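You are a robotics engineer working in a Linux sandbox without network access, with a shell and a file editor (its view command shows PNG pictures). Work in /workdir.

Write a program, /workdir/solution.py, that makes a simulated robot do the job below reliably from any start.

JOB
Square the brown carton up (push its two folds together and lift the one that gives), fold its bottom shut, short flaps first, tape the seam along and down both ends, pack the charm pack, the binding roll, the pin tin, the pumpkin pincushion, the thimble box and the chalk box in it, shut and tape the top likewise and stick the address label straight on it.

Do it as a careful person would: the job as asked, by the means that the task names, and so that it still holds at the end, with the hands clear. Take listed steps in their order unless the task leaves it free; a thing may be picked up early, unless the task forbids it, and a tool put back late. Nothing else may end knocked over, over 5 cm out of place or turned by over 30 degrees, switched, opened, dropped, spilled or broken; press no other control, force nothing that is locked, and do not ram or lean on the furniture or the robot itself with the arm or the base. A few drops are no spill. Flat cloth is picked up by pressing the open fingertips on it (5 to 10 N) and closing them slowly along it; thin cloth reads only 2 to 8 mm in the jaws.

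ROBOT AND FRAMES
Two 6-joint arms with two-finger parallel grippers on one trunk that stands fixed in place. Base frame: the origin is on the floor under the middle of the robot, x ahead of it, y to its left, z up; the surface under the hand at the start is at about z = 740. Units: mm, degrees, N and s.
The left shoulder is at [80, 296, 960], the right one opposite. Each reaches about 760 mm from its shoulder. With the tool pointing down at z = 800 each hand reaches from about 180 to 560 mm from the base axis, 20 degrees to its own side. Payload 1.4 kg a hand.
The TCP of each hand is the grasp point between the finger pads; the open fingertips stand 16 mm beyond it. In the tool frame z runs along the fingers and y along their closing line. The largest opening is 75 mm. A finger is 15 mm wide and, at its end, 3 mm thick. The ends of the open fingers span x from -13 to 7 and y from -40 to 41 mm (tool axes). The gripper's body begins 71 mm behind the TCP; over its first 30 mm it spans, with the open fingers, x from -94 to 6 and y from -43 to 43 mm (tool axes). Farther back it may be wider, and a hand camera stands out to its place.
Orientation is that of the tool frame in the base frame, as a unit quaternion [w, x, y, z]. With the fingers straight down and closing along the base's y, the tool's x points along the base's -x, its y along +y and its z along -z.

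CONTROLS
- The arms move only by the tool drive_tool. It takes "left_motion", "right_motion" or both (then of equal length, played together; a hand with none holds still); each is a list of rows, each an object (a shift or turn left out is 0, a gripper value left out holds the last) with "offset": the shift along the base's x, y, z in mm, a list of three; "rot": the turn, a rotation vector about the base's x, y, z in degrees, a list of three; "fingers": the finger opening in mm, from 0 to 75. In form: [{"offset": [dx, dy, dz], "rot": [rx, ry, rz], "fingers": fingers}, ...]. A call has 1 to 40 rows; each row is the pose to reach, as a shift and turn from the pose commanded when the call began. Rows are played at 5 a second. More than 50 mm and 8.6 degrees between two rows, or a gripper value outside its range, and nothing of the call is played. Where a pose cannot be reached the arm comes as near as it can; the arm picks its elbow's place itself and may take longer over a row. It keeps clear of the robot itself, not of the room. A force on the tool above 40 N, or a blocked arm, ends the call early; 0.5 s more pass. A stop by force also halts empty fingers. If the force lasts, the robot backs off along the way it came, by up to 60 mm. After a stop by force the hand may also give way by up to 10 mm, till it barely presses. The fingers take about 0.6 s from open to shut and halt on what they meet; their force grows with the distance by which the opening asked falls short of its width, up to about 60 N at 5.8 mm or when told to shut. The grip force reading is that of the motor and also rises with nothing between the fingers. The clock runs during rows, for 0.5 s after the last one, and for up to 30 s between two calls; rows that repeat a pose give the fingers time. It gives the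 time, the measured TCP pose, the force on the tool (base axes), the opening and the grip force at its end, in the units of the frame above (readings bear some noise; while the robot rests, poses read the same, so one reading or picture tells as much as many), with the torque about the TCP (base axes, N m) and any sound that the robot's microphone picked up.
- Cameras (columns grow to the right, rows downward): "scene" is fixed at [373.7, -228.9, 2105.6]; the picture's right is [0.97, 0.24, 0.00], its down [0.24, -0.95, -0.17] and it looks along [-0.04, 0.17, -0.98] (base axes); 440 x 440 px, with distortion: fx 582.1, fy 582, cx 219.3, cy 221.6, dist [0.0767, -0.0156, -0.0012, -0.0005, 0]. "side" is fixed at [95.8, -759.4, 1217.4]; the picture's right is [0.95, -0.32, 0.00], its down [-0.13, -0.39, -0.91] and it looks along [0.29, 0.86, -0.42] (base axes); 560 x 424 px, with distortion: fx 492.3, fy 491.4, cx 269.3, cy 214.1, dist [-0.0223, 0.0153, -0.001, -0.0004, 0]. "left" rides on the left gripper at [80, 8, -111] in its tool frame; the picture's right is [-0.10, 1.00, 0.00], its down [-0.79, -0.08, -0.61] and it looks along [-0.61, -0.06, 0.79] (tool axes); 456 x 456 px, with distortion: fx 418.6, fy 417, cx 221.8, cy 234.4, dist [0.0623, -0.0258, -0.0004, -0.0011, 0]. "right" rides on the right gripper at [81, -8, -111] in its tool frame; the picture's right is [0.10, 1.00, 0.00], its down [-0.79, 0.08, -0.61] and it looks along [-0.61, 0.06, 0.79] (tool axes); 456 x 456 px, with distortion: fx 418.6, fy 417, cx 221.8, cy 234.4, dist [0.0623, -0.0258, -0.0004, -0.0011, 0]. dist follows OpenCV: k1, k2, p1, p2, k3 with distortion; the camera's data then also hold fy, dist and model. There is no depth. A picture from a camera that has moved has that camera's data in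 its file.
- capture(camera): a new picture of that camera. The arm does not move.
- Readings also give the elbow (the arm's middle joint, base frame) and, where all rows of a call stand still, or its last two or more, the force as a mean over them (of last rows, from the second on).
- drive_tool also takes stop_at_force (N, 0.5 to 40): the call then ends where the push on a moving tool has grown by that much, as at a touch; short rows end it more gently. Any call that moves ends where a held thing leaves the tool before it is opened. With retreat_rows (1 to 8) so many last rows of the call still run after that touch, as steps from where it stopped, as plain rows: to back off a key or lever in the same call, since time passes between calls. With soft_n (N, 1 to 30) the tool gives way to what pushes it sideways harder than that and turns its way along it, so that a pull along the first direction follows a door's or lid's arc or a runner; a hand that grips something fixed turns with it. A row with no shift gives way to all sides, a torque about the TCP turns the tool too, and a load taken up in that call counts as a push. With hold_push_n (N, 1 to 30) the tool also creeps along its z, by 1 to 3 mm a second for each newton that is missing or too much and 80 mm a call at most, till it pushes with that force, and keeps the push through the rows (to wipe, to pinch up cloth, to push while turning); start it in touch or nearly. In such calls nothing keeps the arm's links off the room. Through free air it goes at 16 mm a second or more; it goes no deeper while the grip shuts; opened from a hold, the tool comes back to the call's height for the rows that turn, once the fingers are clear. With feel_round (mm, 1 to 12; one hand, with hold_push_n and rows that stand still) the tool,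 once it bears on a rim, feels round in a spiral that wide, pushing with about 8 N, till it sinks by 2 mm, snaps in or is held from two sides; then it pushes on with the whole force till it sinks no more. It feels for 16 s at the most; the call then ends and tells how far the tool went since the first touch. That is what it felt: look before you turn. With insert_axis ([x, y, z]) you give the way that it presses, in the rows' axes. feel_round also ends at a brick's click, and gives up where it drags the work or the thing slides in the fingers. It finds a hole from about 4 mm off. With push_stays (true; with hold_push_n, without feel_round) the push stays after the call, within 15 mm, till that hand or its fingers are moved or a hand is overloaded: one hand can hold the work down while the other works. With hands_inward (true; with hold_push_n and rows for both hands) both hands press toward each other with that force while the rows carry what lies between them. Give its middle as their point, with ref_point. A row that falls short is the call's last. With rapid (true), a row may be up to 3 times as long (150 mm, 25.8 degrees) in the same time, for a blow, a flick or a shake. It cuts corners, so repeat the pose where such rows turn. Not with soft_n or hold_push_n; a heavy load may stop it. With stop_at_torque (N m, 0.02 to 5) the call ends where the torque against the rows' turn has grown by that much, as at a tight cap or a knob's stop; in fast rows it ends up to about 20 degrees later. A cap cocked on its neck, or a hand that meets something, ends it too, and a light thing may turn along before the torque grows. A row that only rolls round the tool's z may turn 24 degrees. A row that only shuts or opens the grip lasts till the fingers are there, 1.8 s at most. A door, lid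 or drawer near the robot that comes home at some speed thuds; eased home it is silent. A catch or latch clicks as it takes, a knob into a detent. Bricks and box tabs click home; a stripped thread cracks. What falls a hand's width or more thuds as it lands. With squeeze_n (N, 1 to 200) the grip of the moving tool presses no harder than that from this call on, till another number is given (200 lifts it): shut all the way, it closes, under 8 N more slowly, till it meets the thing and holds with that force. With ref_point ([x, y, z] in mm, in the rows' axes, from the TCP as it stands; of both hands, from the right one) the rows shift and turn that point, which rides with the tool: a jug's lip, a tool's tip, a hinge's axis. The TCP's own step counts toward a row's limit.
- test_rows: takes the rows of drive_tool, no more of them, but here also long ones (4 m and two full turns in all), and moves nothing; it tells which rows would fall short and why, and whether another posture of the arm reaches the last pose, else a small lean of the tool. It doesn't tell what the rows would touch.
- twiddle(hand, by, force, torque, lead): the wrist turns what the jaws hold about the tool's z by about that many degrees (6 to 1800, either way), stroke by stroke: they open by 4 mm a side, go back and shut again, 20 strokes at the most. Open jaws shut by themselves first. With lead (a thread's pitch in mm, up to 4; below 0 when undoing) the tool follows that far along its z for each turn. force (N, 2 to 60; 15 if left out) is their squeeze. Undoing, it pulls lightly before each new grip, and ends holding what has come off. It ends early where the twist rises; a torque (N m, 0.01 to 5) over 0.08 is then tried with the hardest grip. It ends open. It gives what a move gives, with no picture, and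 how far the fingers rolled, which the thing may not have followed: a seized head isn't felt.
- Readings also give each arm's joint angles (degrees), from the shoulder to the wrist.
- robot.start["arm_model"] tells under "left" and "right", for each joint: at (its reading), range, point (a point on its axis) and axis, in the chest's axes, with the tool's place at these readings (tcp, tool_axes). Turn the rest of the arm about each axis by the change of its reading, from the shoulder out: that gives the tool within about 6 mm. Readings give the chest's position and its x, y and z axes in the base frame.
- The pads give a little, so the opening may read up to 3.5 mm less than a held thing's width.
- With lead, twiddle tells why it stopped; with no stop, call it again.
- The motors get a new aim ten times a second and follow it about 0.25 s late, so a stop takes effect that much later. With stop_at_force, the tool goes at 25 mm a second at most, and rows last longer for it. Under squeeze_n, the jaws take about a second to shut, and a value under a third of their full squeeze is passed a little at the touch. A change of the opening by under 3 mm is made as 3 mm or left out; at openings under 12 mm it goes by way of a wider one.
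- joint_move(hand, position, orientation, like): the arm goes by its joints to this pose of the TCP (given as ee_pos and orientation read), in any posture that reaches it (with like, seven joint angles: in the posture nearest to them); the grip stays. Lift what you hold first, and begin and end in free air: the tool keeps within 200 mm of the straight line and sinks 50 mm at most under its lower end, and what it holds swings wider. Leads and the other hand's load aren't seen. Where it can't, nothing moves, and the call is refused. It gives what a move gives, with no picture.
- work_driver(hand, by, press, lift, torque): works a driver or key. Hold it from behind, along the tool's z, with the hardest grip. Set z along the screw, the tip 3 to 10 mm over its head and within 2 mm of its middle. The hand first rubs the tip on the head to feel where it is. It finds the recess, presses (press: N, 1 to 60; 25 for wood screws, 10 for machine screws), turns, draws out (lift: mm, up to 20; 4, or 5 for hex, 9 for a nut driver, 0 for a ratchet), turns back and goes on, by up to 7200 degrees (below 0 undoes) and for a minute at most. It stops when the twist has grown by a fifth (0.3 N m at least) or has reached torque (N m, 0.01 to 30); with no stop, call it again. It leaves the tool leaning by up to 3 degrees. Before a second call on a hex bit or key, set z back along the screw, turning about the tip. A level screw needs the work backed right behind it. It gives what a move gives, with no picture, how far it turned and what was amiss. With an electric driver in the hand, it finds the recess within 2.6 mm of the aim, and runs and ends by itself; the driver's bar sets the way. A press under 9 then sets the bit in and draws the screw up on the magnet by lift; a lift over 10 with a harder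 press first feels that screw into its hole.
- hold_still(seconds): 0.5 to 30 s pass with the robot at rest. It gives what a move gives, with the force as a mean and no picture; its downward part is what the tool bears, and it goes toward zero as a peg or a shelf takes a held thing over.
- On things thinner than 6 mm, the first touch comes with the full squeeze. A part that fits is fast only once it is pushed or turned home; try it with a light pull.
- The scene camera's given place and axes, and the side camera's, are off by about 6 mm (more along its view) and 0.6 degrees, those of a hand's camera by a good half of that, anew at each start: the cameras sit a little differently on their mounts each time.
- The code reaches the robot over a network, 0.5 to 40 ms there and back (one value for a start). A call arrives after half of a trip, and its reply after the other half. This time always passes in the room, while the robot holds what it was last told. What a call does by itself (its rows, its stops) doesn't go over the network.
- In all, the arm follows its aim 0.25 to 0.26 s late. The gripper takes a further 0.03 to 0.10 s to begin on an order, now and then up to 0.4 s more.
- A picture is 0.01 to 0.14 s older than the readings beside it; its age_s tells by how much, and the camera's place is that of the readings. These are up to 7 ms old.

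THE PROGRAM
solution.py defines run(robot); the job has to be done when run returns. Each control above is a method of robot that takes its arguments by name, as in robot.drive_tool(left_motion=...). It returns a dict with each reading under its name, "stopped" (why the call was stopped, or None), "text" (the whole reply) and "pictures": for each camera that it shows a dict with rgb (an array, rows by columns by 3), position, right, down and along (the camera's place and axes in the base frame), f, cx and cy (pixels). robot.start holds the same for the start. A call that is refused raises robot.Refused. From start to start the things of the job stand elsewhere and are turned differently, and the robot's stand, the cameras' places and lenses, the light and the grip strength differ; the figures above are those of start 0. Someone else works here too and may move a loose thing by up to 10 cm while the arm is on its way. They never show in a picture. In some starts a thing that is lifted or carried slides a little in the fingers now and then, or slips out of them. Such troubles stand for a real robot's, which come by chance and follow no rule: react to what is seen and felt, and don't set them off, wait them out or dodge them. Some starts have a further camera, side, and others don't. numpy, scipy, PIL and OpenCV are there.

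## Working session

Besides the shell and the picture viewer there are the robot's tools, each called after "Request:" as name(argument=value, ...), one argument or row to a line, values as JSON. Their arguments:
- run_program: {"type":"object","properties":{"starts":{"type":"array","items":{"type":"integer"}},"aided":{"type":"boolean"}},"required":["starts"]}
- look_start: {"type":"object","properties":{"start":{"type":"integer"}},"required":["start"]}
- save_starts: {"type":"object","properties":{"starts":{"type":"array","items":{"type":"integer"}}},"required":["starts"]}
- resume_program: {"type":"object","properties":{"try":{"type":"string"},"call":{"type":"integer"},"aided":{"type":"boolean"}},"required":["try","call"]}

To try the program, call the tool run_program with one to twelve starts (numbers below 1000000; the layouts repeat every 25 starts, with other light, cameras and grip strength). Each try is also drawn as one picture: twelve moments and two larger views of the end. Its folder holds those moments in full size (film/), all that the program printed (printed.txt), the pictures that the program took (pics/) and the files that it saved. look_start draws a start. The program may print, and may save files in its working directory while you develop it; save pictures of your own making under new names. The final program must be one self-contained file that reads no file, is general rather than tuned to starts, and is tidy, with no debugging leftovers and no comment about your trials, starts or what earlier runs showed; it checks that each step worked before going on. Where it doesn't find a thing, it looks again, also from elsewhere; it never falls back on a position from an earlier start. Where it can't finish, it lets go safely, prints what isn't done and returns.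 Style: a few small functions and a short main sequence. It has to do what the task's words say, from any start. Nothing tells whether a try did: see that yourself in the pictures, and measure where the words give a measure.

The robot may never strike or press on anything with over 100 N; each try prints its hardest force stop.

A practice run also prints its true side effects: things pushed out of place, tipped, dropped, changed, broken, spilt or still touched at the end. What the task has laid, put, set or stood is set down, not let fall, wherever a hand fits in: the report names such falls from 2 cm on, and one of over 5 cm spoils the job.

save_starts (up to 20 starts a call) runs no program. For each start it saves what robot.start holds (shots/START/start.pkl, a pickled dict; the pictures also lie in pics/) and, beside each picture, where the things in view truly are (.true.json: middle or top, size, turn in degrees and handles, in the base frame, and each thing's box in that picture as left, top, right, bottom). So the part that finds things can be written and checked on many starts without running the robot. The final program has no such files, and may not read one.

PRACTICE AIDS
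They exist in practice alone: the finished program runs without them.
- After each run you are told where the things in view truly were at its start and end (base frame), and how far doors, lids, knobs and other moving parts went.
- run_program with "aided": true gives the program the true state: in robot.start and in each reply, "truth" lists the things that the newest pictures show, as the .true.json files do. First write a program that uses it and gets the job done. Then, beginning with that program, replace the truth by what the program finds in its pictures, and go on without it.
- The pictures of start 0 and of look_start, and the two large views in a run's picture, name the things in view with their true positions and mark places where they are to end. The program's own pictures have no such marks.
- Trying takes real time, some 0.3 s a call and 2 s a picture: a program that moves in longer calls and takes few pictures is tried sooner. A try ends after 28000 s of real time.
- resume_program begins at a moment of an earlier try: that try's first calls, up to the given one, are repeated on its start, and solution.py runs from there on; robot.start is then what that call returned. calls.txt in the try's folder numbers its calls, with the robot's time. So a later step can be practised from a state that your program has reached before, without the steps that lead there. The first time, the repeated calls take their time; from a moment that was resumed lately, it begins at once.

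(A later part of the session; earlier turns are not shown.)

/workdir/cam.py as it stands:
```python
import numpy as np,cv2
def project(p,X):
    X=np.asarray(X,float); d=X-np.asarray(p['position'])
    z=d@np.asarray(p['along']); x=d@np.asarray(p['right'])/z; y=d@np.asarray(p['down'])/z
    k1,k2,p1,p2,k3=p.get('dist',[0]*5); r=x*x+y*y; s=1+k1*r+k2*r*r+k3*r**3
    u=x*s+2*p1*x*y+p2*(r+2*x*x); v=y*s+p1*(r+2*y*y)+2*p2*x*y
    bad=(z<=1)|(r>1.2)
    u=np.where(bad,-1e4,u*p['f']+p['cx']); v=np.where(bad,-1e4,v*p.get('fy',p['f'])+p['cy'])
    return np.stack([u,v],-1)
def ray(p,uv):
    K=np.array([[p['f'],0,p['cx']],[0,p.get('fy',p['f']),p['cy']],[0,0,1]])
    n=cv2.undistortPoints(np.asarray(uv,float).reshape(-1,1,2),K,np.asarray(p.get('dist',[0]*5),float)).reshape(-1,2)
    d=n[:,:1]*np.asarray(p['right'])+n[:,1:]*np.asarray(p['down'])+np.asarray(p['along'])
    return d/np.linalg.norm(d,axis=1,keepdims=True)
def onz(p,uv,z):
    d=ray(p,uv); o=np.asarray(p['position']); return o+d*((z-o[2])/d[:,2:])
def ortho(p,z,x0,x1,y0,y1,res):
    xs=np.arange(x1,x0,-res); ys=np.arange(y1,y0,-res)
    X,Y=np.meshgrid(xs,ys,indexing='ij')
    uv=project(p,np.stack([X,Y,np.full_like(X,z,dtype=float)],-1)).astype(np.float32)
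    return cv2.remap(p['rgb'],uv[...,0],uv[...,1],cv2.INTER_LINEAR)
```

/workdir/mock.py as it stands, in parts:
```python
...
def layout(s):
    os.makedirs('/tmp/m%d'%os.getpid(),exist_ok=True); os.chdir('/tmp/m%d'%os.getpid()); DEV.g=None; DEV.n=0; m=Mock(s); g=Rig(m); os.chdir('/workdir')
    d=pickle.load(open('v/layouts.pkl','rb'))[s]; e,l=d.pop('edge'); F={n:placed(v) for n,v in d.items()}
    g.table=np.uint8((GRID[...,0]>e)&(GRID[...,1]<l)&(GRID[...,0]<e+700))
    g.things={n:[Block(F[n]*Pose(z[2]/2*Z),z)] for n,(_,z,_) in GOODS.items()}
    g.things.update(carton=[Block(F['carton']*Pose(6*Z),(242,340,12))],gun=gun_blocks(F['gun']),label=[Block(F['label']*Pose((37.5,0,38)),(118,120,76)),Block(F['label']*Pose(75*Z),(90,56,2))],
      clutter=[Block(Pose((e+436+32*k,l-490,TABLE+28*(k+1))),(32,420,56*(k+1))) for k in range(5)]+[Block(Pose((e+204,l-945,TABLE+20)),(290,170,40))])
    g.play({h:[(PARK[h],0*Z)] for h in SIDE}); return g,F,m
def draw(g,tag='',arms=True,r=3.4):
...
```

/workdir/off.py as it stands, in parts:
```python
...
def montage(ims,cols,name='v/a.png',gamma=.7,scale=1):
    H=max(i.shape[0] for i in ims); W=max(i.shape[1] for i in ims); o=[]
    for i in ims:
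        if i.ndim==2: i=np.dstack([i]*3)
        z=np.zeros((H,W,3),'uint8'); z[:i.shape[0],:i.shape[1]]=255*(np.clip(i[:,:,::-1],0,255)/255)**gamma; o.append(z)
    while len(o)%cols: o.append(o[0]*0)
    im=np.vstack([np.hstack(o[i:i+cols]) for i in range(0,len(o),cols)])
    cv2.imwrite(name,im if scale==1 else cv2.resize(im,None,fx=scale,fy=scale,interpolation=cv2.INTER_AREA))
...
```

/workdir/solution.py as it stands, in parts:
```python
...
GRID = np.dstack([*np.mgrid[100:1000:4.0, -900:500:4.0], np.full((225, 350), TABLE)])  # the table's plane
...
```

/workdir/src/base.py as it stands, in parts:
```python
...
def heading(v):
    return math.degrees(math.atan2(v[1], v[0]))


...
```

```bash
cd /workdir && ls exp && cat exp/lib1.py && cat exp/f6.py exp/f7.py exp/f8.py
```

```text
c1.py
c2.py
f1.py
f2.py
f3.py
f4.py
f5.py
f6.py
f7.py
f8.py
l1.py
l2.py
lib1.py
shape.py
sq.py
t1.py
t10.py
t2.py
t3.py
t4.py
t5.py
t6.py
t7.py
t8.py
t9.py
u1.py
u2.py
u3.py
u4.py
u5.py
u6.py

def way(*L): return {h:[l[h] for l in L] for h in SIDE}
def attitudes(hand, p, tilts=(10,22,34,46,58,68), turns=range(-90,91,30), rolls=range(-100,101,20)):
    az = heading(p - vec(60,300*SIDE[hand],0))
    return [rotmat((az+t)*Z) @ rotmat(-a*Y) @ rotmat((r-t)*Z) @ DOWN for a in tilts for t in turns for r in rolls]
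def hinge(rim, d):
    """frame on a flap's crease: x outward, z up; d = 0, 180 long flaps; 90, 270 short"""
    return rim * upright((0,0,0), d) * Pose((101,0,-4) if d % 180 else (71,0,0))
def flap(rim, d, a): return hinge(rim,d) * Pose(R=rotmat(-a*Y))
def flap_block(rim, d, a): return Block(flap(rim,d,a)*Pose(35*Z), (4, 136 if d % 180 else 196, 70))
def carton_blocks(rim, short, long):
    h=rim.p[2]-TABLE
    return [Block(rim*Pose(-h/2*Z),(146,206,h))]+[flap_block(rim,d,short if d%180 else long) for d in (0,90,180,270)]
def pair(g, spots, scenes, width=0):
    """spots: hand -> points; scenes: per point (blocks, touched)"""
    good={}
    for h in SIDE:
        r=[(best([R],lambda R:(room(g.arms[h],tip(p,R),width,*s) for p,s in zip(spots[h],scenes)))[1],k,R) for k,R in enumerate(attitudes(h,spots[h][0]))]
        good[h]=[(v,R,arm_balls(g.arms[h],tip(spots[h][-2],R),width)) for v,k,R in sorted(r,reverse=True)[:60]]
    def rate(o):
        yield o[0][0]; yield o[1][0]
        yield between(o[0][2],o[1][2])*.5
    o,r=best(itertools.product(good['left'],good['right']),rate)
    return dict(left=o[0][1],right=o[1][1]),r
def fold_pair(g, rim, ds, others, end, M, offs=(-40,0,40)):
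    def rad(a): return np.interp(a,(0,90),(52,45))
    def spot(d,a,off): return flap(rim,d,a)*vec(5,off*(1 if d==ds['left'] else -1),rad(a))
    A=(-25,0,30,60,90,end)
    scenes=[([flap_block(rim,d+90,others) for d in ds.values()] if others<45 else [],[flap_block(rim,d,max(a,0)) for d in ds.values()]+[flap_block(rim,d,180) for d in (0,90,180,270)]) for a in A]
    r,off,R=max(((r,off,R) for off in offs for R,r in [pair(g,{h:[spot(d,a,off) for a in A] for h,d in ds.items()},scenes)]),key=lambda x:x[0])
    log('fold',r,off,[(R[h][:,2],R[h][:,0]) for h in R])
    def at(a,dz=0): return {h:tip(spot(d,a,off)+dz*Z,R[h]) for h,d in ds.items()}
    for h in SIDE: travel(g,h,at(-25,30)[h],0); state(g,'came')
    g.move(**at(-20),speed=80); g.move(**at(0),speed=80); snap(g,'left',tag='a0')
    for a0,a1 in((0,15),(15,30),(30,60),(60,90),(90,end)):
        g.play({h:[(at(a)[h],-flap(rim,d,a).R[:,0]*min(a/15,1)*M/rad(a)) for a in np.linspace(a0,a1,7)[1:]] for h,d in ds.items()}); state(g,'a%d'%a1)
    snap(g,'side')
    g.move(**way(at(end),at(90),at(60),at(30,10),at(0,50)),speed=100); state(g,'free')
def true_rim(g, z=912):
    snap(g,'side',tag='look')
    t=g.T['brown carton']; a=g.T['brown carton right wall']['now']; y=t['yaw']
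    return upright(vec(*t['centre'][:2],z)+71.5*vec(cos(y+a),sin(y+a),0),y+90)
ROLLER=vec(141,-50,0); REV=Pose((-52,-17,0),axes(-Z,X))
def gun_at(rim,s,z,th,x=0):
    R=rim.R@np.column_stack([(0,sin(th),-cos(th)),(0,-cos(th),-sin(th)),(-1,0,0)])
    return Pose(rim*vec(x,s,z)-R@ROLLER,R)*REV
def run(robot):
    g = dev0(robot)
    rim=true_rim(g); log(rim.p)
    g.things['carton']=carton_blocks(rim,0,0)
    for d in (90,270):
        sh=g.T['brown carton right wall']['now']-90
        H=rim*Pose((0,101*sin(d),-4))*upright((0,0,0),d+sh)
        G=H.inv()*tip(H.p+48*Z-3*rim.R[:,0],rotmat(sh*Z)@rim.R@rotmat(-30*Y)@DOWN)
        def held(a): return H*Pose(R=rotmat(-a*Y))*G
        log([g.right.margin(held(a)) for a in (0,30,58)])
        travel(g,'right',held(0)+45*Z,40); g.move(right=held(0)); g.grip(right=0,squeeze=25); state(g,'gripped')
        g.play(dict(right=[(held(a),-3*Z) for a in np.linspace(0,60,12)])); state(g,'g60')
        g.play(dict(right=[(held(a),-1*Z) for a in np.linspace(55,26,6)])); g.grip(right=30); state(g,'let go')
        g.move(right=held(26)*Pose(-45*Z),speed=80)
    rim=true_rim(g); log(rim.p)
    g.things['carton']=carton_blocks(rim,26,0)
    RR=rim.R@rotmat(-30*Y)@DOWN
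    RL=rim.R@rotmat(-80*Z)@rotmat(-42*Y)@DOWN
    def left(a,r=48): return tip(flap(rim,90,a)*vec(4,0,r),RL)
    def right(a,r=48): return tip(flap(rim,270,a)*vec(3,-5,r)+38*rim.R[:,1],RR)
    travel(g,'left',left(-5)+30*Z,0); travel(g,'right',right(0)+45*Z,75)
    g.move(left=[left(0),left(25)],right=[right(0),right(25)],speed=80); state(g,'a0')
    g.right.point=vec(0,-37,16)
    for a in(42,60,80):
        g.lead(left=[left(a)],right=[right(a)]); state(g,'a%d'%a)
    g.lead(left=[left(98,38)]); state(g,'l98')
    g.lead(right=[right(80,62)],near=2); state(g,'slid')
    g.right.point=vec(0,0,16)
    g.lead(right=[right(92,63)],near=2); state(g,'down')
    g.move(left=left(98,36)+rim.R@vec(0,50,70)); g.lead(right=[right(92,63)],near=2); snap(g,'side',tag='held')
    g.things['carton']=carton_blocks(rim,90,0)
    def spot(a): return flap(rim,0,a)*vec(5,65,50)
    o=arm_balls(g.right,g.right.pose,75)
    R,r=best(attitudes('left',spot(0)),lambda R:(room(g.left,tip(spot(a),R),0,[],[flap_block(rim,0,max(a,0))],o) for a in (-25,0,30,60)))
    log(r,R[:,2],R[:,0])
    travel(g,'left',tip(spot(-25),R)+20*Z,0); g.move(left=[tip(spot(-20),R),tip(spot(0),R)],speed=80); state(g,'far0')
    for a in(15,30,45,60):
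        g.lead(left=[tip(spot(a),R)]); state(g,'a%d'%a)
    snap(g,'side')
    keep(g)
def run(robot):
    g = dev0(robot)
    rim=true_rim(g); g.things['carton']=carton_blocks(rim,26,0)
    RR=rim.R@rotmat(-30*Y)@DOWN
    RL=rim.R@rotmat(-85*Z)@rotmat(-62*Y)@DOWN
    def left(a): return tip(flap(rim,90,a)*vec(6,0,np.interp(a,(25,80),(45,30))),RL)
    def right(a,r=48): return tip(flap(rim,270,a)*vec(3,-5,r)+38*rim.R[:,1],RR)
    travel(g,'left',left(-15)+10*Z,0); travel(g,'right',right(0)+45*Z,75)
    g.move(left=[left(0),left(25)],right=[right(0),right(25)],speed=80); state(g,'a0')
    g.right.point=vec(0,-37,16)
    for a in(42,60,80):
        g.lead(left=[left(a)],right=[right(a)]); state(g,'a%d'%a)
    g.lead(left=[left(98)],near=2); state(g,'l98')
    g.lead(right=[right(80,62)],near=2); state(g,'slid')
    g.right.point=vec(0,0,16)
    g.lead(right=[right(90,63)],near=2); state(g,'down')
    g.move(left=left(98)+rim.R@vec(0,40,20)); g.lead(right=[right(90,63)],near=2); state(g,'held')
    g.things['carton']=carton_blocks(rim,90,0)
    R=rim.R@rotmat(-90*Z)@rotmat(-58*Y)@DOWN
    G=flap(rim,0,0).inv()*tip(flap(rim,0,0)*vec(0,74,48),R)
    def held(a): return flap(rim,0,a)*G
    o=arm_balls(g.right,g.right.pose,75)
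    log([(g.left.margin(held(a)),between(arm_balls(g.left,held(a),3),o)) for a in (0,20,42)])
    travel(g,'left',held(0)*Pose(-45*Z),40); g.move(left=held(0),speed=80); g.grip(left=0,squeeze=25); state(g,'gripped')
    g.play(dict(left=[(held(a),-4*Z) for a in np.linspace(0,42,9)])); snap(g,'side',tag='g42')
    g.left.point=G.inv()*vec(0,74,0)
    g.move(left=held(42),push=dict(left=-12*Z))
    g.move(right=g.right.goal+rim.R@vec(0,-15,95),speed=80); state(g,'out')
    RN=rim.R@rotmat(35*Z)@rotmat(-40*Y)@DOWN
    def near(a): return tip(flap(rim,180,a)*vec(6,0,48),RN)
    g.things['carton'][1]=flap_block(rim,0,42)
    travel(g,'right',near(-25),0); g.move(right=near(0),speed=80)
    for a in(15,30,50,70,90):
        g.lead(right=[near(a)]); state(g,'n%d'%a)
    g.move(right=near(90),push=dict(right=-14*Z)); snap(g,'side')
    g.play(dict(left=[(held(a),-1*Z) for a in np.linspace(42,18,6)])); g.grip(left=50)
    g.left.point=vec(0,25,16)
    def far(a): return tip(flap(rim,0,a)*vec(3,68,45)-26*rim.R[:,0],R)
    g.move(left=far(18))
    for a in(35,55,75,90):
        g.lead(left=[far(a)]); state(g,'f%d'%a)
    g.left.point=vec(0,0,16)
    g.move(left=far(90),push=dict(left=-18*Z)); state(g,'press')
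    g.move(right=g.right.goal+60*Z); snap(g,'side',tag='shut')
    keep(g)
def run(robot):
    g = dev0(robot)
    rim=true_rim(g)
    R=rim.R@rotmat(-90*Z)@rotmat(-58*Y)@DOWN
    G=flap(rim,0,0).inv()*tip(flap(rim,0,0)*vec(0,70,48),R)
    def held(a): return flap(rim,0,a)*G
    def near(a): return tip(flap(rim,180,a)*vec(4,-55,np.interp(a,(0,90),(56,42))),rim.R@rotmat(28*Z)@rotmat(-np.interp(a,(0,90),(58,40))*Y)@DOWN)
    g.things['carton']=carton_blocks(rim,90,0); g.things['carton'][1]=flap_block(rim,0,45)
    travel(g,'right',near(-25),0); g.move(right=near(0),speed=80); state(g,'n0')
    for a in(15,30,50,70,90):
        g.lead(right=[near(a)],left=[held(46)]); state(g,'n%d'%a)
    g.play(dict(left=[(held(a),-4*Z) for a in np.linspace(42,70,6)])); snap(g,'side',tag='g70')
    g.play(dict(left=[(held(a),-1*Z) for a in np.linspace(70,35,6)])); g.grip(left=24)
    g.move(left=g.left.goal*Pose(-50*Z),speed=80); state(g,'gone')
    g.move(right=[near(70),near(45),near(40)+50*Z],speed=80)
    g.move(right=g.right.goal+rim.R@vec(-20,-120,0))
    rim=true_rim(g); g.left.point=vec(0,0,16)
    R=rim.R@rotmat(-85*Z)@rotmat(-50*Y)@DOWN
    def both(z): return tip(rim*vec(z/9,72,z),R)
    g.things['carton']=carton_blocks(rim,90,40)
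    travel(g,'left',both(70),75)
    g.move(left=both(42))
    for z in (30,15,3): g.lead(left=[both(z)],limit=25,near=2); state(g,'z%d'%z)
    snap(g,'side',tag='shut')
    keep(g)
```

```bash
cd /workdir && cat off.py lg crop
```

```text
# offline access to the sources and to recorded views
import os,glob,sys
os.chdir('/workdir')
exec(''.join(open(f'src/{n}.py').read() for n in 'base plan sight things carton tape goods main dev'.split() if os.path.exists(f'src/{n}.py')))
def log(*a): pass
def stream(f):
    f=open(f,'rb')
    try:
        while 1: yield pickle.load(f)
    except (EOFError,pickle.UnpicklingError): pass
def rundir(r): return glob.glob(f'runs/{r}*')[0] if '_' not in r else r if r.startswith('runs') else f'runs/{r.replace("_","_start")}'
def views_of(r): return [loads(b) for b in stream(rundir(r)+'/views.bin')]
def rig_of(r,n=None):
    S=dict(stream(rundir(r)+'/states.bin')); arms,rest=loads(zlib.decompress(S[max(S) if n is None else n]))
    g=Rig.__new__(Rig); g.left,g.right=Arm('left'),Arm('right'); g.arms=dict(left=g.left,right=g.right)
    for h,d in arms.items(): g.arms[h].__dict__.update(d)
    g.__dict__.update(rest); return g
def montage(ims,cols,name='v/a.png',gamma=.7,scale=1):
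    H=max(i.shape[0] for i in ims); W=max(i.shape[1] for i in ims); o=[]
    for i in ims:
        if i.ndim==2: i=np.dstack([i]*3)
        z=np.zeros((H,W,3),'uint8'); z[:i.shape[0],:i.shape[1]]=255*(np.clip(i[:,:,::-1],0,255)/255)**gamma; o.append(z)
    while len(o)%cols: o.append(o[0]*0)
    im=np.vstack([np.hstack(o[i:i+cols]) for i in range(0,len(o),cols)])
    cv2.imwrite(name,im if scale==1 else cv2.resize(im,None,fx=scale,fy=scale,interpolation=cv2.INTER_AREA))
def pane_pics(views,tone,solids,hidden=(),size=200,n=4):
    P=sorted([Pane(v,tone,solids,hidden,30,.6) for v in views],key=lambda p:-p.sides(solids)[1,1]/max(p.zoom,1))[:n]; o=[]
    for p in P:
        h,w=p.tones.shape; H=p.low+np.round(vec(w,h)/p.zoom).astype(int)
        a=cv2.resize(p.view.rgb[p.low[1]:H[1],p.low[0]:H[0]],(w,h)); b=np.dstack([np.uint8(127+100*p.tones)]*3); f=size/max(h,w)
        c=cv2.resize(p.cover(solids),None,fx=f,fy=f); e=c>cv2.erode(c,disc(1))
        for i in(a,b): i=cv2.resize(i,None,fx=f,fy=f,interpolation=cv2.INTER_AREA); i[e]=(255,255,0) ; o.append(i)
    return o
#!/bin/bash
cd /workdir; R=$(ls -dt runs/*/ | head -1); echo $R; cat $R/log.txt
#!/usr/bin/env python3
# crop glob x y w h scale cols : crops of the newest run's pictures -> v/a.png
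import sys,glob,os,cv2,numpy as np
os.chdir('/workdir'); R=sorted(glob.glob('runs/*/'),key=os.path.getmtime)[-1]
x,y,w,h=map(int,sys.argv[2:6]); s=float(sys.argv[6]); c=int(sys.argv[7]); skip=int(sys.argv[8]) if len(sys.argv)>8 else 1
o=[]; cv2.imwrite('v/a.png',np.zeros((8,8,3),'uint8'))
for f in sorted(glob.glob(R+'pics/'+sys.argv[1]+'.png'))[skip:]:
    i=cv2.resize(cv2.imread(f)[y:y+h,x:x+w],None,fx=s,fy=s,interpolation=cv2.INTER_CUBIC if s>1 else cv2.INTER_AREA); i=(255*(i/255)**.7).astype('uint8')
    cv2.putText(i,f.split('/')[-1][:-4],(3,12),0,.4,(0,255,255)); o.append(i)
while len(o)%c:o.append(o[0]*0)
cv2.imwrite('v/a.png',np.vstack([np.hstack(o[i:i+c]) for i in range(0,len(o),c)]))
```

```bash
cd /workdir && for f in t5 t8 t10 u1 u5 u6 l1 l2; do echo "## $f"; cat exp/$f.py; done
```

```text
## t5
ROLLER=vec(141,-50,0)
def run(robot):
    g = dev0(robot)
    gun0 = upright((382,-363,769),10); gun1=upright((400,-380,769),62)
    nat = Pose((-75,-17,0), DOWN); rev=Pose((-52,-17,0),axes(-Z,X))
    g.right.point=vec(0,0,16)
    travel(g,'right',gun0*nat+70*Z,55)
    g.move(right=gun0*nat+2*Z, speed=100); g.grip(rows=4,right=0,squeeze=200); state(g,'gripped')
    g.right.load=(4.3, nat.inv()*vec(20,-5,0))
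    g.move(right=[gun0*nat+25*Z,gun1*nat+25*Z,gun1*nat+2*Z], speed=80); g.right.load=(0,0*Z); g.move(right=gun1*nat+2*Z)
    g.grip(right=55); g.move(right=gun1*nat+90*Z); snap(g,'side',tag='turned',show=('tape gun',))
    log([k for k in g.T])
    t=[v for k,v in g.T.items() if 'tape' in k][0]; gun1=upright(t['centre'],t['yaw'])
    g.things['gun']=[Block(gun1,(310,130,58))]
    travel(g,'right',gun1*rev+80*Z,55); del g.things['gun']
    g.move(right=gun1*rev+2*Z, speed=100); g.grip(rows=4,right=0); state(g,'gripped')
    g.right.load=(4.3, rev.inv()*vec(20,-5,0))
    g.move(right=gun1*rev+80*Z, speed=80); snap(g,'side','right',tag='lifted',show=('tape gun',))
    B=[(u,-17,0,18) for u in(-140,-110)]+[(34,10,0,60),(100,-30,0,32),(135,-42,0,28)]
    g.right.held=np.array([[*(rev.inv()*vec(*b[:3])),b[3]] for b in B])
    rim=true_rim(g); g.rim=rim
    g.things['carton']=carton_blocks(rim,90,80)
    def gun(s,z,th):
        R=rim.R@np.column_stack([(0,sin(th),-cos(th)),(0,-cos(th),-sin(th)),(-1,0,0)])
        return Pose(rim*vec(0,s,z)-R@ROLLER,R)*rev
    for a in((-140,-30,0),(-114,-30,0),(-100,13,0),(0,13,0),(40,13,-20),(100,13,-45),(114,-50,-50)): log(a,joints('right',gun(*a)))
    travel(g,'right',gun(-150,0,0)); snap(g,'side','right',tag='ready',show=('tape gun',))
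    keep(g)
## t8
def run(robot):
    g = dev0(robot); rim=g.rim; T=rim.R[:,1]; r=g.right
    def st(tag,pic=0):
        (snap(g,'side',tag=tag) if pic else 0); log(tag,'roller',rim.inv()*(r.pose*r.point),r.push@rim.R,r.force@rim.R)
    ok=False
    for th in(0,25,45):
        g.move(right=[gun_at(rim,-120,-55,th)],speed=60)
        for f in(1.5,3,4.5,6):
            g.move(right=gun_at(rim,-113,-55,th),push=dict(right=f*T),rest=2); ok='rip' in g.reply['text'].replace('grip',''); st('th%d f%.1f'%(th,f))
            if ok: break
        if ok: break
    st('stuck',1)
    for z in(-20,10):
        g.move(right=gun_at(rim,-113,z,th),push=dict(right=4*T+1*Z),speed=40); st('z%d'%z)
    g.move(right=gun_at(rim,-95,18,th),push=dict(right=2*T),speed=40); st('corner',1)
    g.move(right=gun_at(rim,-90,14,th),push=dict(right=2*T-8*Z),speed=40)
    g.move(right=gun_at(rim,10,14,0),push=dict(right=2*T-8*Z),speed=40); st('mid',1)
    g.move(left=g.left.goal); g.move(left=[g.left.goal+30*Z]); st('free',1)
    g.things={}; travel(g,'left',Pose((230,480,990),DOWN))
    g.move(right=gun_at(rim,90,14,-55),push=dict(right=2*T-8*Z),speed=40,spin=20); st('end',1)
    g.move(right=gun_at(rim,102,14,-55),push=dict(right=2*T-2*Z),speed=40); st('edge')
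    g.play(dict(right=[(gun_at(rim,103+13*sin(a),13*cos(a),-55),2*T*cos(a)-2*Z) for a in np.linspace(0,90,7)])); st('corner',1)
    g.move(right=gun_at(rim,110,-55,-55),push=dict(right=-2*Z),speed=40); st('down',1)
    for th in(-45,-35,-25,-15):
        g.move(right=gun_at(rim,116,-60,th),push=dict(right=-2*Z),speed=40); ok='snap' in g.reply['text']; st('cut%d'%th)
        if ok: break
    g.move(right=[gun_at(rim,150,-60,th),gun_at(rim,150,50,th)],speed=60); st('off',1)
    g.move(right=[gun_at(rim,-220,50,0)],speed=100); snap(g,'side','scene')
    rim=true_rim(g)
    travel(g,'left',looking('left',rim*vec(0,100,-20),-T-.8*Z+.4*X,260,-Z)); snap(g,'left')
    keep(g)
## t10
def run(robot):
    g = dev0(robot); rim=g.rim; T=rim.R[:,1]; r=g.right
    def st(tag,pic=0):
        (snap(g,'side',tag=tag) if pic else 0); log(tag,rim.inv()*(r.pose*r.point),np.round(r.force@rim.R))
    B=[(u,-17,0,18) for u in(-140,-110)]+[(34+38*cos(a),10+38*sin(a),0,30) for a in range(0,360,60)]+[(100,-30,0,30),(135,-42,0,28)]
    r.held=np.array([[*(REV.inv()*vec(*b[:3])),b[3]] for b in B])
    g.move(right=[gun_at(rim,-120,-42,0)],speed=60)
    g.move(right=gun_at(rim,-113,-42,0),push=dict(right=4.5*T),rest=2); st('start')
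    g.move(right=gun_at(rim,-113,0,0),push=dict(right=4.5*T),speed=30); st('up')
    g.move(right=[gun_at(rim,-108,12,0),gun_at(rim,-92,14,0)],speed=40); st('corner')
    g.move(right=gun_at(rim,-92,14,0),push=dict(right=-6*Z),speed=40)
    g.move(right=gun_at(rim,-10,14,0),push=dict(right=-6*Z),speed=40); st('mid',1)
    g.move(left=g.left.goal); g.move(left=[g.left.goal+30*Z]); st('free',1)
    P=[gun_at(rim,*a) for a in((10,14,0),(90,14,-30),(113,-20,-55),(113,-50,-55),(116,-60,-35))]
    O=[arm_balls(r,p,22) for p in P]; O=(np.vstack([o[0] for o in O]),np.concatenate([o[1] for o in O]))
    bl=carton_blocks(rim,90,90); g.things={'carton':bl}
    o,v=best([tip(rim*vec(56,s,3),R) for s in(40,70) for R in attitudes('left',rim.p,tilts=(22,34,46,58,68),turns=range(-90,31,15),rolls=range(-100,101,25))],lambda p:[room(g.left,p,0,[],bl,O)])
    log(v,rim.inv()*(o*vec(0,0,16)),o.R[:,2]@rim.R,o.R[:,0]@rim.R)
    travel(g,'left',o+25*Z,0); g.move(left=o,speed=40); g.move(left=o,push=dict(left=-16*Z)); st('held',1)
    g.move(right=gun_at(rim,92,14,-30),push=dict(right=-6*Z),speed=40,spin=20); st('end',1)
    g.move(right=gun_at(rim,92,14,-30))
    g.move(right=[gun_at(rim,110,14,-40),gun_at(rim,118,4,-55),gun_at(rim,115,-9,-55)],speed=40,spin=20); st('corner',1)
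    g.move(right=gun_at(rim,115,-9,-55),left=o,push=dict(right=-5.5*T,left=-16*Z+3*T),rest=2); st('wall',1)
    g.move(right=gun_at(rim,115,-50,-55),push=dict(right=-5.5*T),speed=30); st('down',1)
    for th in(-45,-35,-25,-15):
        g.move(right=gun_at(rim,115,-55,th),push=dict(right=-5.5*T),speed=40); ok='snap' in g.reply['text']; st('cut%d'%th)
        if ok: break
    g.move(right=gun_at(rim,115,-55,th),left=o,push=dict(left=-10*Z))
    g.move(right=[gun_at(rim,135,-50,th),gun_at(rim,135,50,th)],speed=60); st('off',1)
    g.move(right=[gun_at(rim,-220,50,0)],speed=100); g.move(left=o); g.move(left=o+40*Z); snap(g,'side')
    travel(g,'left',looking('left',rim*vec(0,100,-20),-T-.8*Z+.4*X,260,-Z)); snap(g,'left')
    keep(g)
## u1
def run(robot):
    g = dev0(robot); r=g.right; r.point=vec(0,0,16)
    rim=true_rim(g); T=rim.R[:,1]; g.things={'carton':carton_blocks(rim,90,90)}
    gun1=upright((420,-400,769),62)
    travel(g,'right',gun1*REV+80*Z); g.move(right=gun1*REV+2*Z,speed=60); r.load=(0,0*Z); r.held=np.zeros((0,4)); g.move(right=gun1*REV+2*Z)
    g.grip(right=55); g.move(right=gun1*REV+100*Z)
    def spot(h,out,z,x=-10): return rim*vec(x,SIDE[h]*(103+out),z-172)
    disc=[Block(rim*Pose((-10,0,-60)),(250,206,300))]
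    R={}
    for h in SIDE:
        R[h],v=best(attitudes(h,spot(h,0,80)),lambda R:(room(g.arms[h],tip(spot(h,0,z),R),0,[],disc) for z in(80,140))); log(h,v,R[h][:,2]@rim.R,R[h][:,0]@rim.R)
    def at(out,z): return {h:tip(spot(h,out,z),R[h]) for h in SIDE}
    for h in SIDE: travel(g,h,at(30,80)[h],0)
    g.lead(**way(at(10,80)),near=2); g.move(**at(3,80),speed=30)
    P={h:-SIDE[h]*4*T for h in SIDE}
    g.move(**at(3,80),push=P); snap(g,'side',tag='clamp')
    for z in(92,102,112,122,135):
        g.move(**at(3,z),push=P,speed=20,rest=3); snap(g,'side',tag='z%d'%z)
    for z in(110,95): g.move(**at(3,z),push=P,speed=20); snap(g,'side',tag='z%d'%z)
    g.move(**at(3,95)); g.move(**at(30,95)); snap(g,'side',tag='off')
    keep(g)
## u5
def run(robot):
    g = dev0(robot); B={h:g.arms[h].goal for h in SIDE}; P={h:g.arms[h].push*8/4 for h in SIDE}
    N=vec(cos(22),sin(22),0)
    def at(x,z,out=0): return {h:B[h]+((z-80)*Z+(x+10)*N-unit(P[h])*out) for h in SIDE}
    def st(tag):
        snap(g,'side',tag=tag)
    x0,z0=-10,80
    for (x,z),R,x1,z1 in(((-36,142),179,-20,109),((-42,108),151,-60,105)):
        g.move(**at(x0,z0)); g.move(**way(at(x0,z0,10),at(x,z,10),at(x,z)),speed=50)
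        g.move(**at(x,z),push=P); st('clamp')
        g.move(**at(x1,R+9),push=P,speed=25,rest=2); st('up')
        g.move(**way(at(x1+10,R-3),at(x1+30,R*.93),at(x1+53,R*.86)),push=P,speed=25); st('over')
        x0,z0=x1+53,z1
        g.move(**at(x0,z0),push=P,speed=25); st('down')
    g.move(**at(x0,z0)); g.move(**at(x0,z0,40)); st('off')
    keep(g)
## u6
def run(robot):
    g = dev0(robot); B={h:g.arms[h].goal for h in SIDE}; P={h:g.arms[h].push for h in SIDE}
    N=vec(cos(22),sin(22),0); T=np.cross(Z,N)
    def at(x,z,out=0,a=0): return {h:tip(B[h]*vec(0,0,16)+((z-109)*Z+(x-33)*N-unit(P[h])*out),rotmat(a*T)@B[h].R) for h in SIDE}
    def st(tag): snap(g,'side',tag=tag)
    x,z,R,x1=-12,92,123,-50
    g.move(**at(33,109)); g.move(**way(at(33,109,10),at(x,z,10,-5),at(x,z,0,-5)),speed=50)
    g.move(**at(x,z,0,-5),push=P); st('clamp')
    g.move(**at(x1,R+12,0,-5),push=P,speed=25,rest=2); st('up')
    g.move(**at(x1,R+12,0,30),push=P,spin=15,rest=2); st('turned')
    g.move(**way(at(x1+10,R-3,0,30),at(x1+25,R*.9,0,30),at(x1+35,R*.8,0,30)),push=P,speed=25); st('over')
    g.move(**at(x1+35,80,0,30),push=P,speed=25); st('down')
    g.move(**at(x1+35,80,0,30)); g.move(**at(x1+35,80,40,30)); st('off')
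    keep(g)
## l1
def run(robot):
    g = dev0(robot); rim=upright((363,-86,912),22); T=rim.R[:,1]
    L=upright((531,205,815),0); g.things['feeder']=[Block(L*Pose((37,0,-38)),(120,120,75))]
    def st(tag): snap(g,'left','right',tag=tag,show=('address label',))
    travel(g,'right',looking('right',L*vec(-30,0,0),vec(.25,1,-.55),330,-Z))
    H=tip(vec(-30,0,0),rotmat(28*Y)@axes(X,-Y))
    log(joints('left',L*H))
    travel(g,'left',L*H+vec(-30,0,8),30); st('before')
    g.move(left=L*H,speed=40); g.lead(left=[L*H],near=1.5); g.grip(rows=4,left=0,squeeze=15); st('pinched')
    g.move(left=L*H+vec(-10,0,15),speed=20); st('peel')
    g.move(left=L*H+vec(-20,0,70),speed=30); st('up')
    M=rim*upright((-37,40,9),-90)*Pose(R=rotmat(-5*Y))
    travel(g,'right',looking('right',M.p,vec(.2,1,-.6),300,-Z))
    g.move(left=L*H+vec(-60,0,170)); travel(g,'left',M*H+50*Z); st('over')
    g.move(left=M*H,speed=30); st('down')
    g.grip(left=8); st('open')
    g.move(left=M*H+40*T,speed=30); st('out')
    keep(g)
## l2
def run(robot):
    g = dev0(robot); rim=upright((363,-86,912),22); T=rim.R[:,1]
    def st(tag): snap(g,'side',tag=tag,show=('address label','brown carton'))
    H=tip(vec(-30,0,0),rotmat(28*Y)@axes(X,-Y))
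    M=rim*upright((-37,40,9),-90)*Pose(R=rotmat(-5*Y))
    R=rim.R@rotmat(20*Z)@rotmat(-25*Y)@DOWN
    def on(s,z): return tip(rim*vec(-37,s,z),R)
    travel(g,'right',on(-15,40),0); g.move(right=on(-15,3),speed=60); g.move(right=on(-15,3),push=dict(right=-8*Z)); st('pressed')
    g.grip(left=8); st('open')
    g.move(left=M*H+20*T,speed=30); st('out20')
    g.move(left=M*H+45*T+5*Z,speed=30); st('out45'); snap(g,'left','right')
    g.move(right=on(35,3),push=dict(right=-8*Z),speed=30); st('wiped')
    g.move(right=on(35,3)); g.move(right=on(0,80)); st('off'); snap(g,'left','right')
    keep(g)
```

View /workdir/start0/pics/000_scene.png

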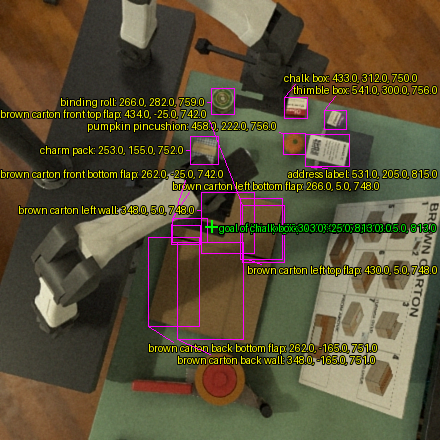

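```bash
cd /workdir && cat > /tmp/d.py <<'E'
exec(open('/workdir/mock.py').read())
ims=[]
for s in range(25):
    g,F,m=layout(s); ims.append(draw(g,s,False,4.2)); f=F['carton']; u=F['gun']
    print(s,np.round(f.p[:2]),round(heading(f.R[:,0])),'gun',np.round(u.p[:2]),round(heading(u.R[:,0])),'edge',GRID[g.table>0][:,0].min(),'label',np.round(F['label'].p[:2]),round(heading(F['label'].R[:,0])))
montage(ims,5,gamma=1)
E
python3 /tmp/d.py
```

```text
0 [348. -95.] 0 gun [ 382. -363.] 10 edge 156.0 label [531. 205.] 0
1 [528. -54.] 68 gun [ 518. -360.] -4 edge 316.0 label [625. 195.] -8
2 [ 472. -263.] -22 gun [ 513. -526.] 7 edge 320.0 label [722.  67.] -5
3 [ 498. -245.] 0 gun [ 539. -504.] 10 edge 324.0 label [681.  55.] 0
4 [ 398. -195.] 0 gun [ 436. -465.] 10 edge 220.0 label [581. 105.] 0
5 [ 394. -308.] 13 gun [ 415. -573.] 17 edge 216.0 label [631.   7.] 12
6 [ 461. -181.] 6 gun [ 552. -432.] 28 edge 316.0 label [720. 181.] 1
7 [338. -77.] 9 gun [ 380. -366.] 15 edge 180.0 label [564. 233.] -27
8 [ 501. -179.] 11 gun [ 547. -454.] -4 edge 324.0 label [702. 149.] 28
9 [ 370. -276.] -9 gun [ 420. -545.] 10 edge 232.0 label [596.  68.] 1
10 [ 442. -227.] 9 gun [ 470. -500.] 10 edge 216.0 label [622. 100.] 4
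11 [ 327. -220.] 9 gun [ 390. -490.] 10 edge 168.0 label [509. 161.] -14
12 [ 398. -245.] 0 gun [ 433. -517.] 10 edge 220.0 label [581.  55.] 0
13 [394. -94.] 18 gun [ 464. -388.] 20 edge 268.0 label [631. 205.] 0
14 [ 351. -207.] 18 gun [ 435. -458.] 13 edge 228.0 label [502.  63.] 6
15 [ 438. -344.] -1 gun [ 490. -583.] 16 edge 276.0 label [623. -19.] 3
16 [ 459. -224.] 0 gun [ 528. -560.] 9 edge 320.0 label [736. -13.] -2
17 [ 417. -287.] 27 gun [ 418. -584.] 3 edge 216.0 label [583.  55.] -7
18 [ 321. -266.] 4 gun [ 438. -536.] 15 edge 228.0 label [592. 107.] -15
19 [ 353. -120.] -4 gun [ 374. -351.] 7 edge 172.0 label [560. 246.] -7
20 [ 398. -145.] 0 gun [ 439. -436.] 10 edge 228.0 label [581. 155.] 0
21 [ 431. -272.] -18 gun [ 450. -545.] 8 edge 212.0 label [624.  86.] -25
22 [ 490. -264.] 1 gun [ 582. -545.] 7 edge 380.0 label [655.  51.] -1
23 [ 433. -181.] 4 gun [ 403. -435.] 10 edge 220.0 label [586. 187.] 1
24 [ 399. -100.] 20 gun [ 480. -402.] 16 edge 284.0 label [681. 193.] 4
```

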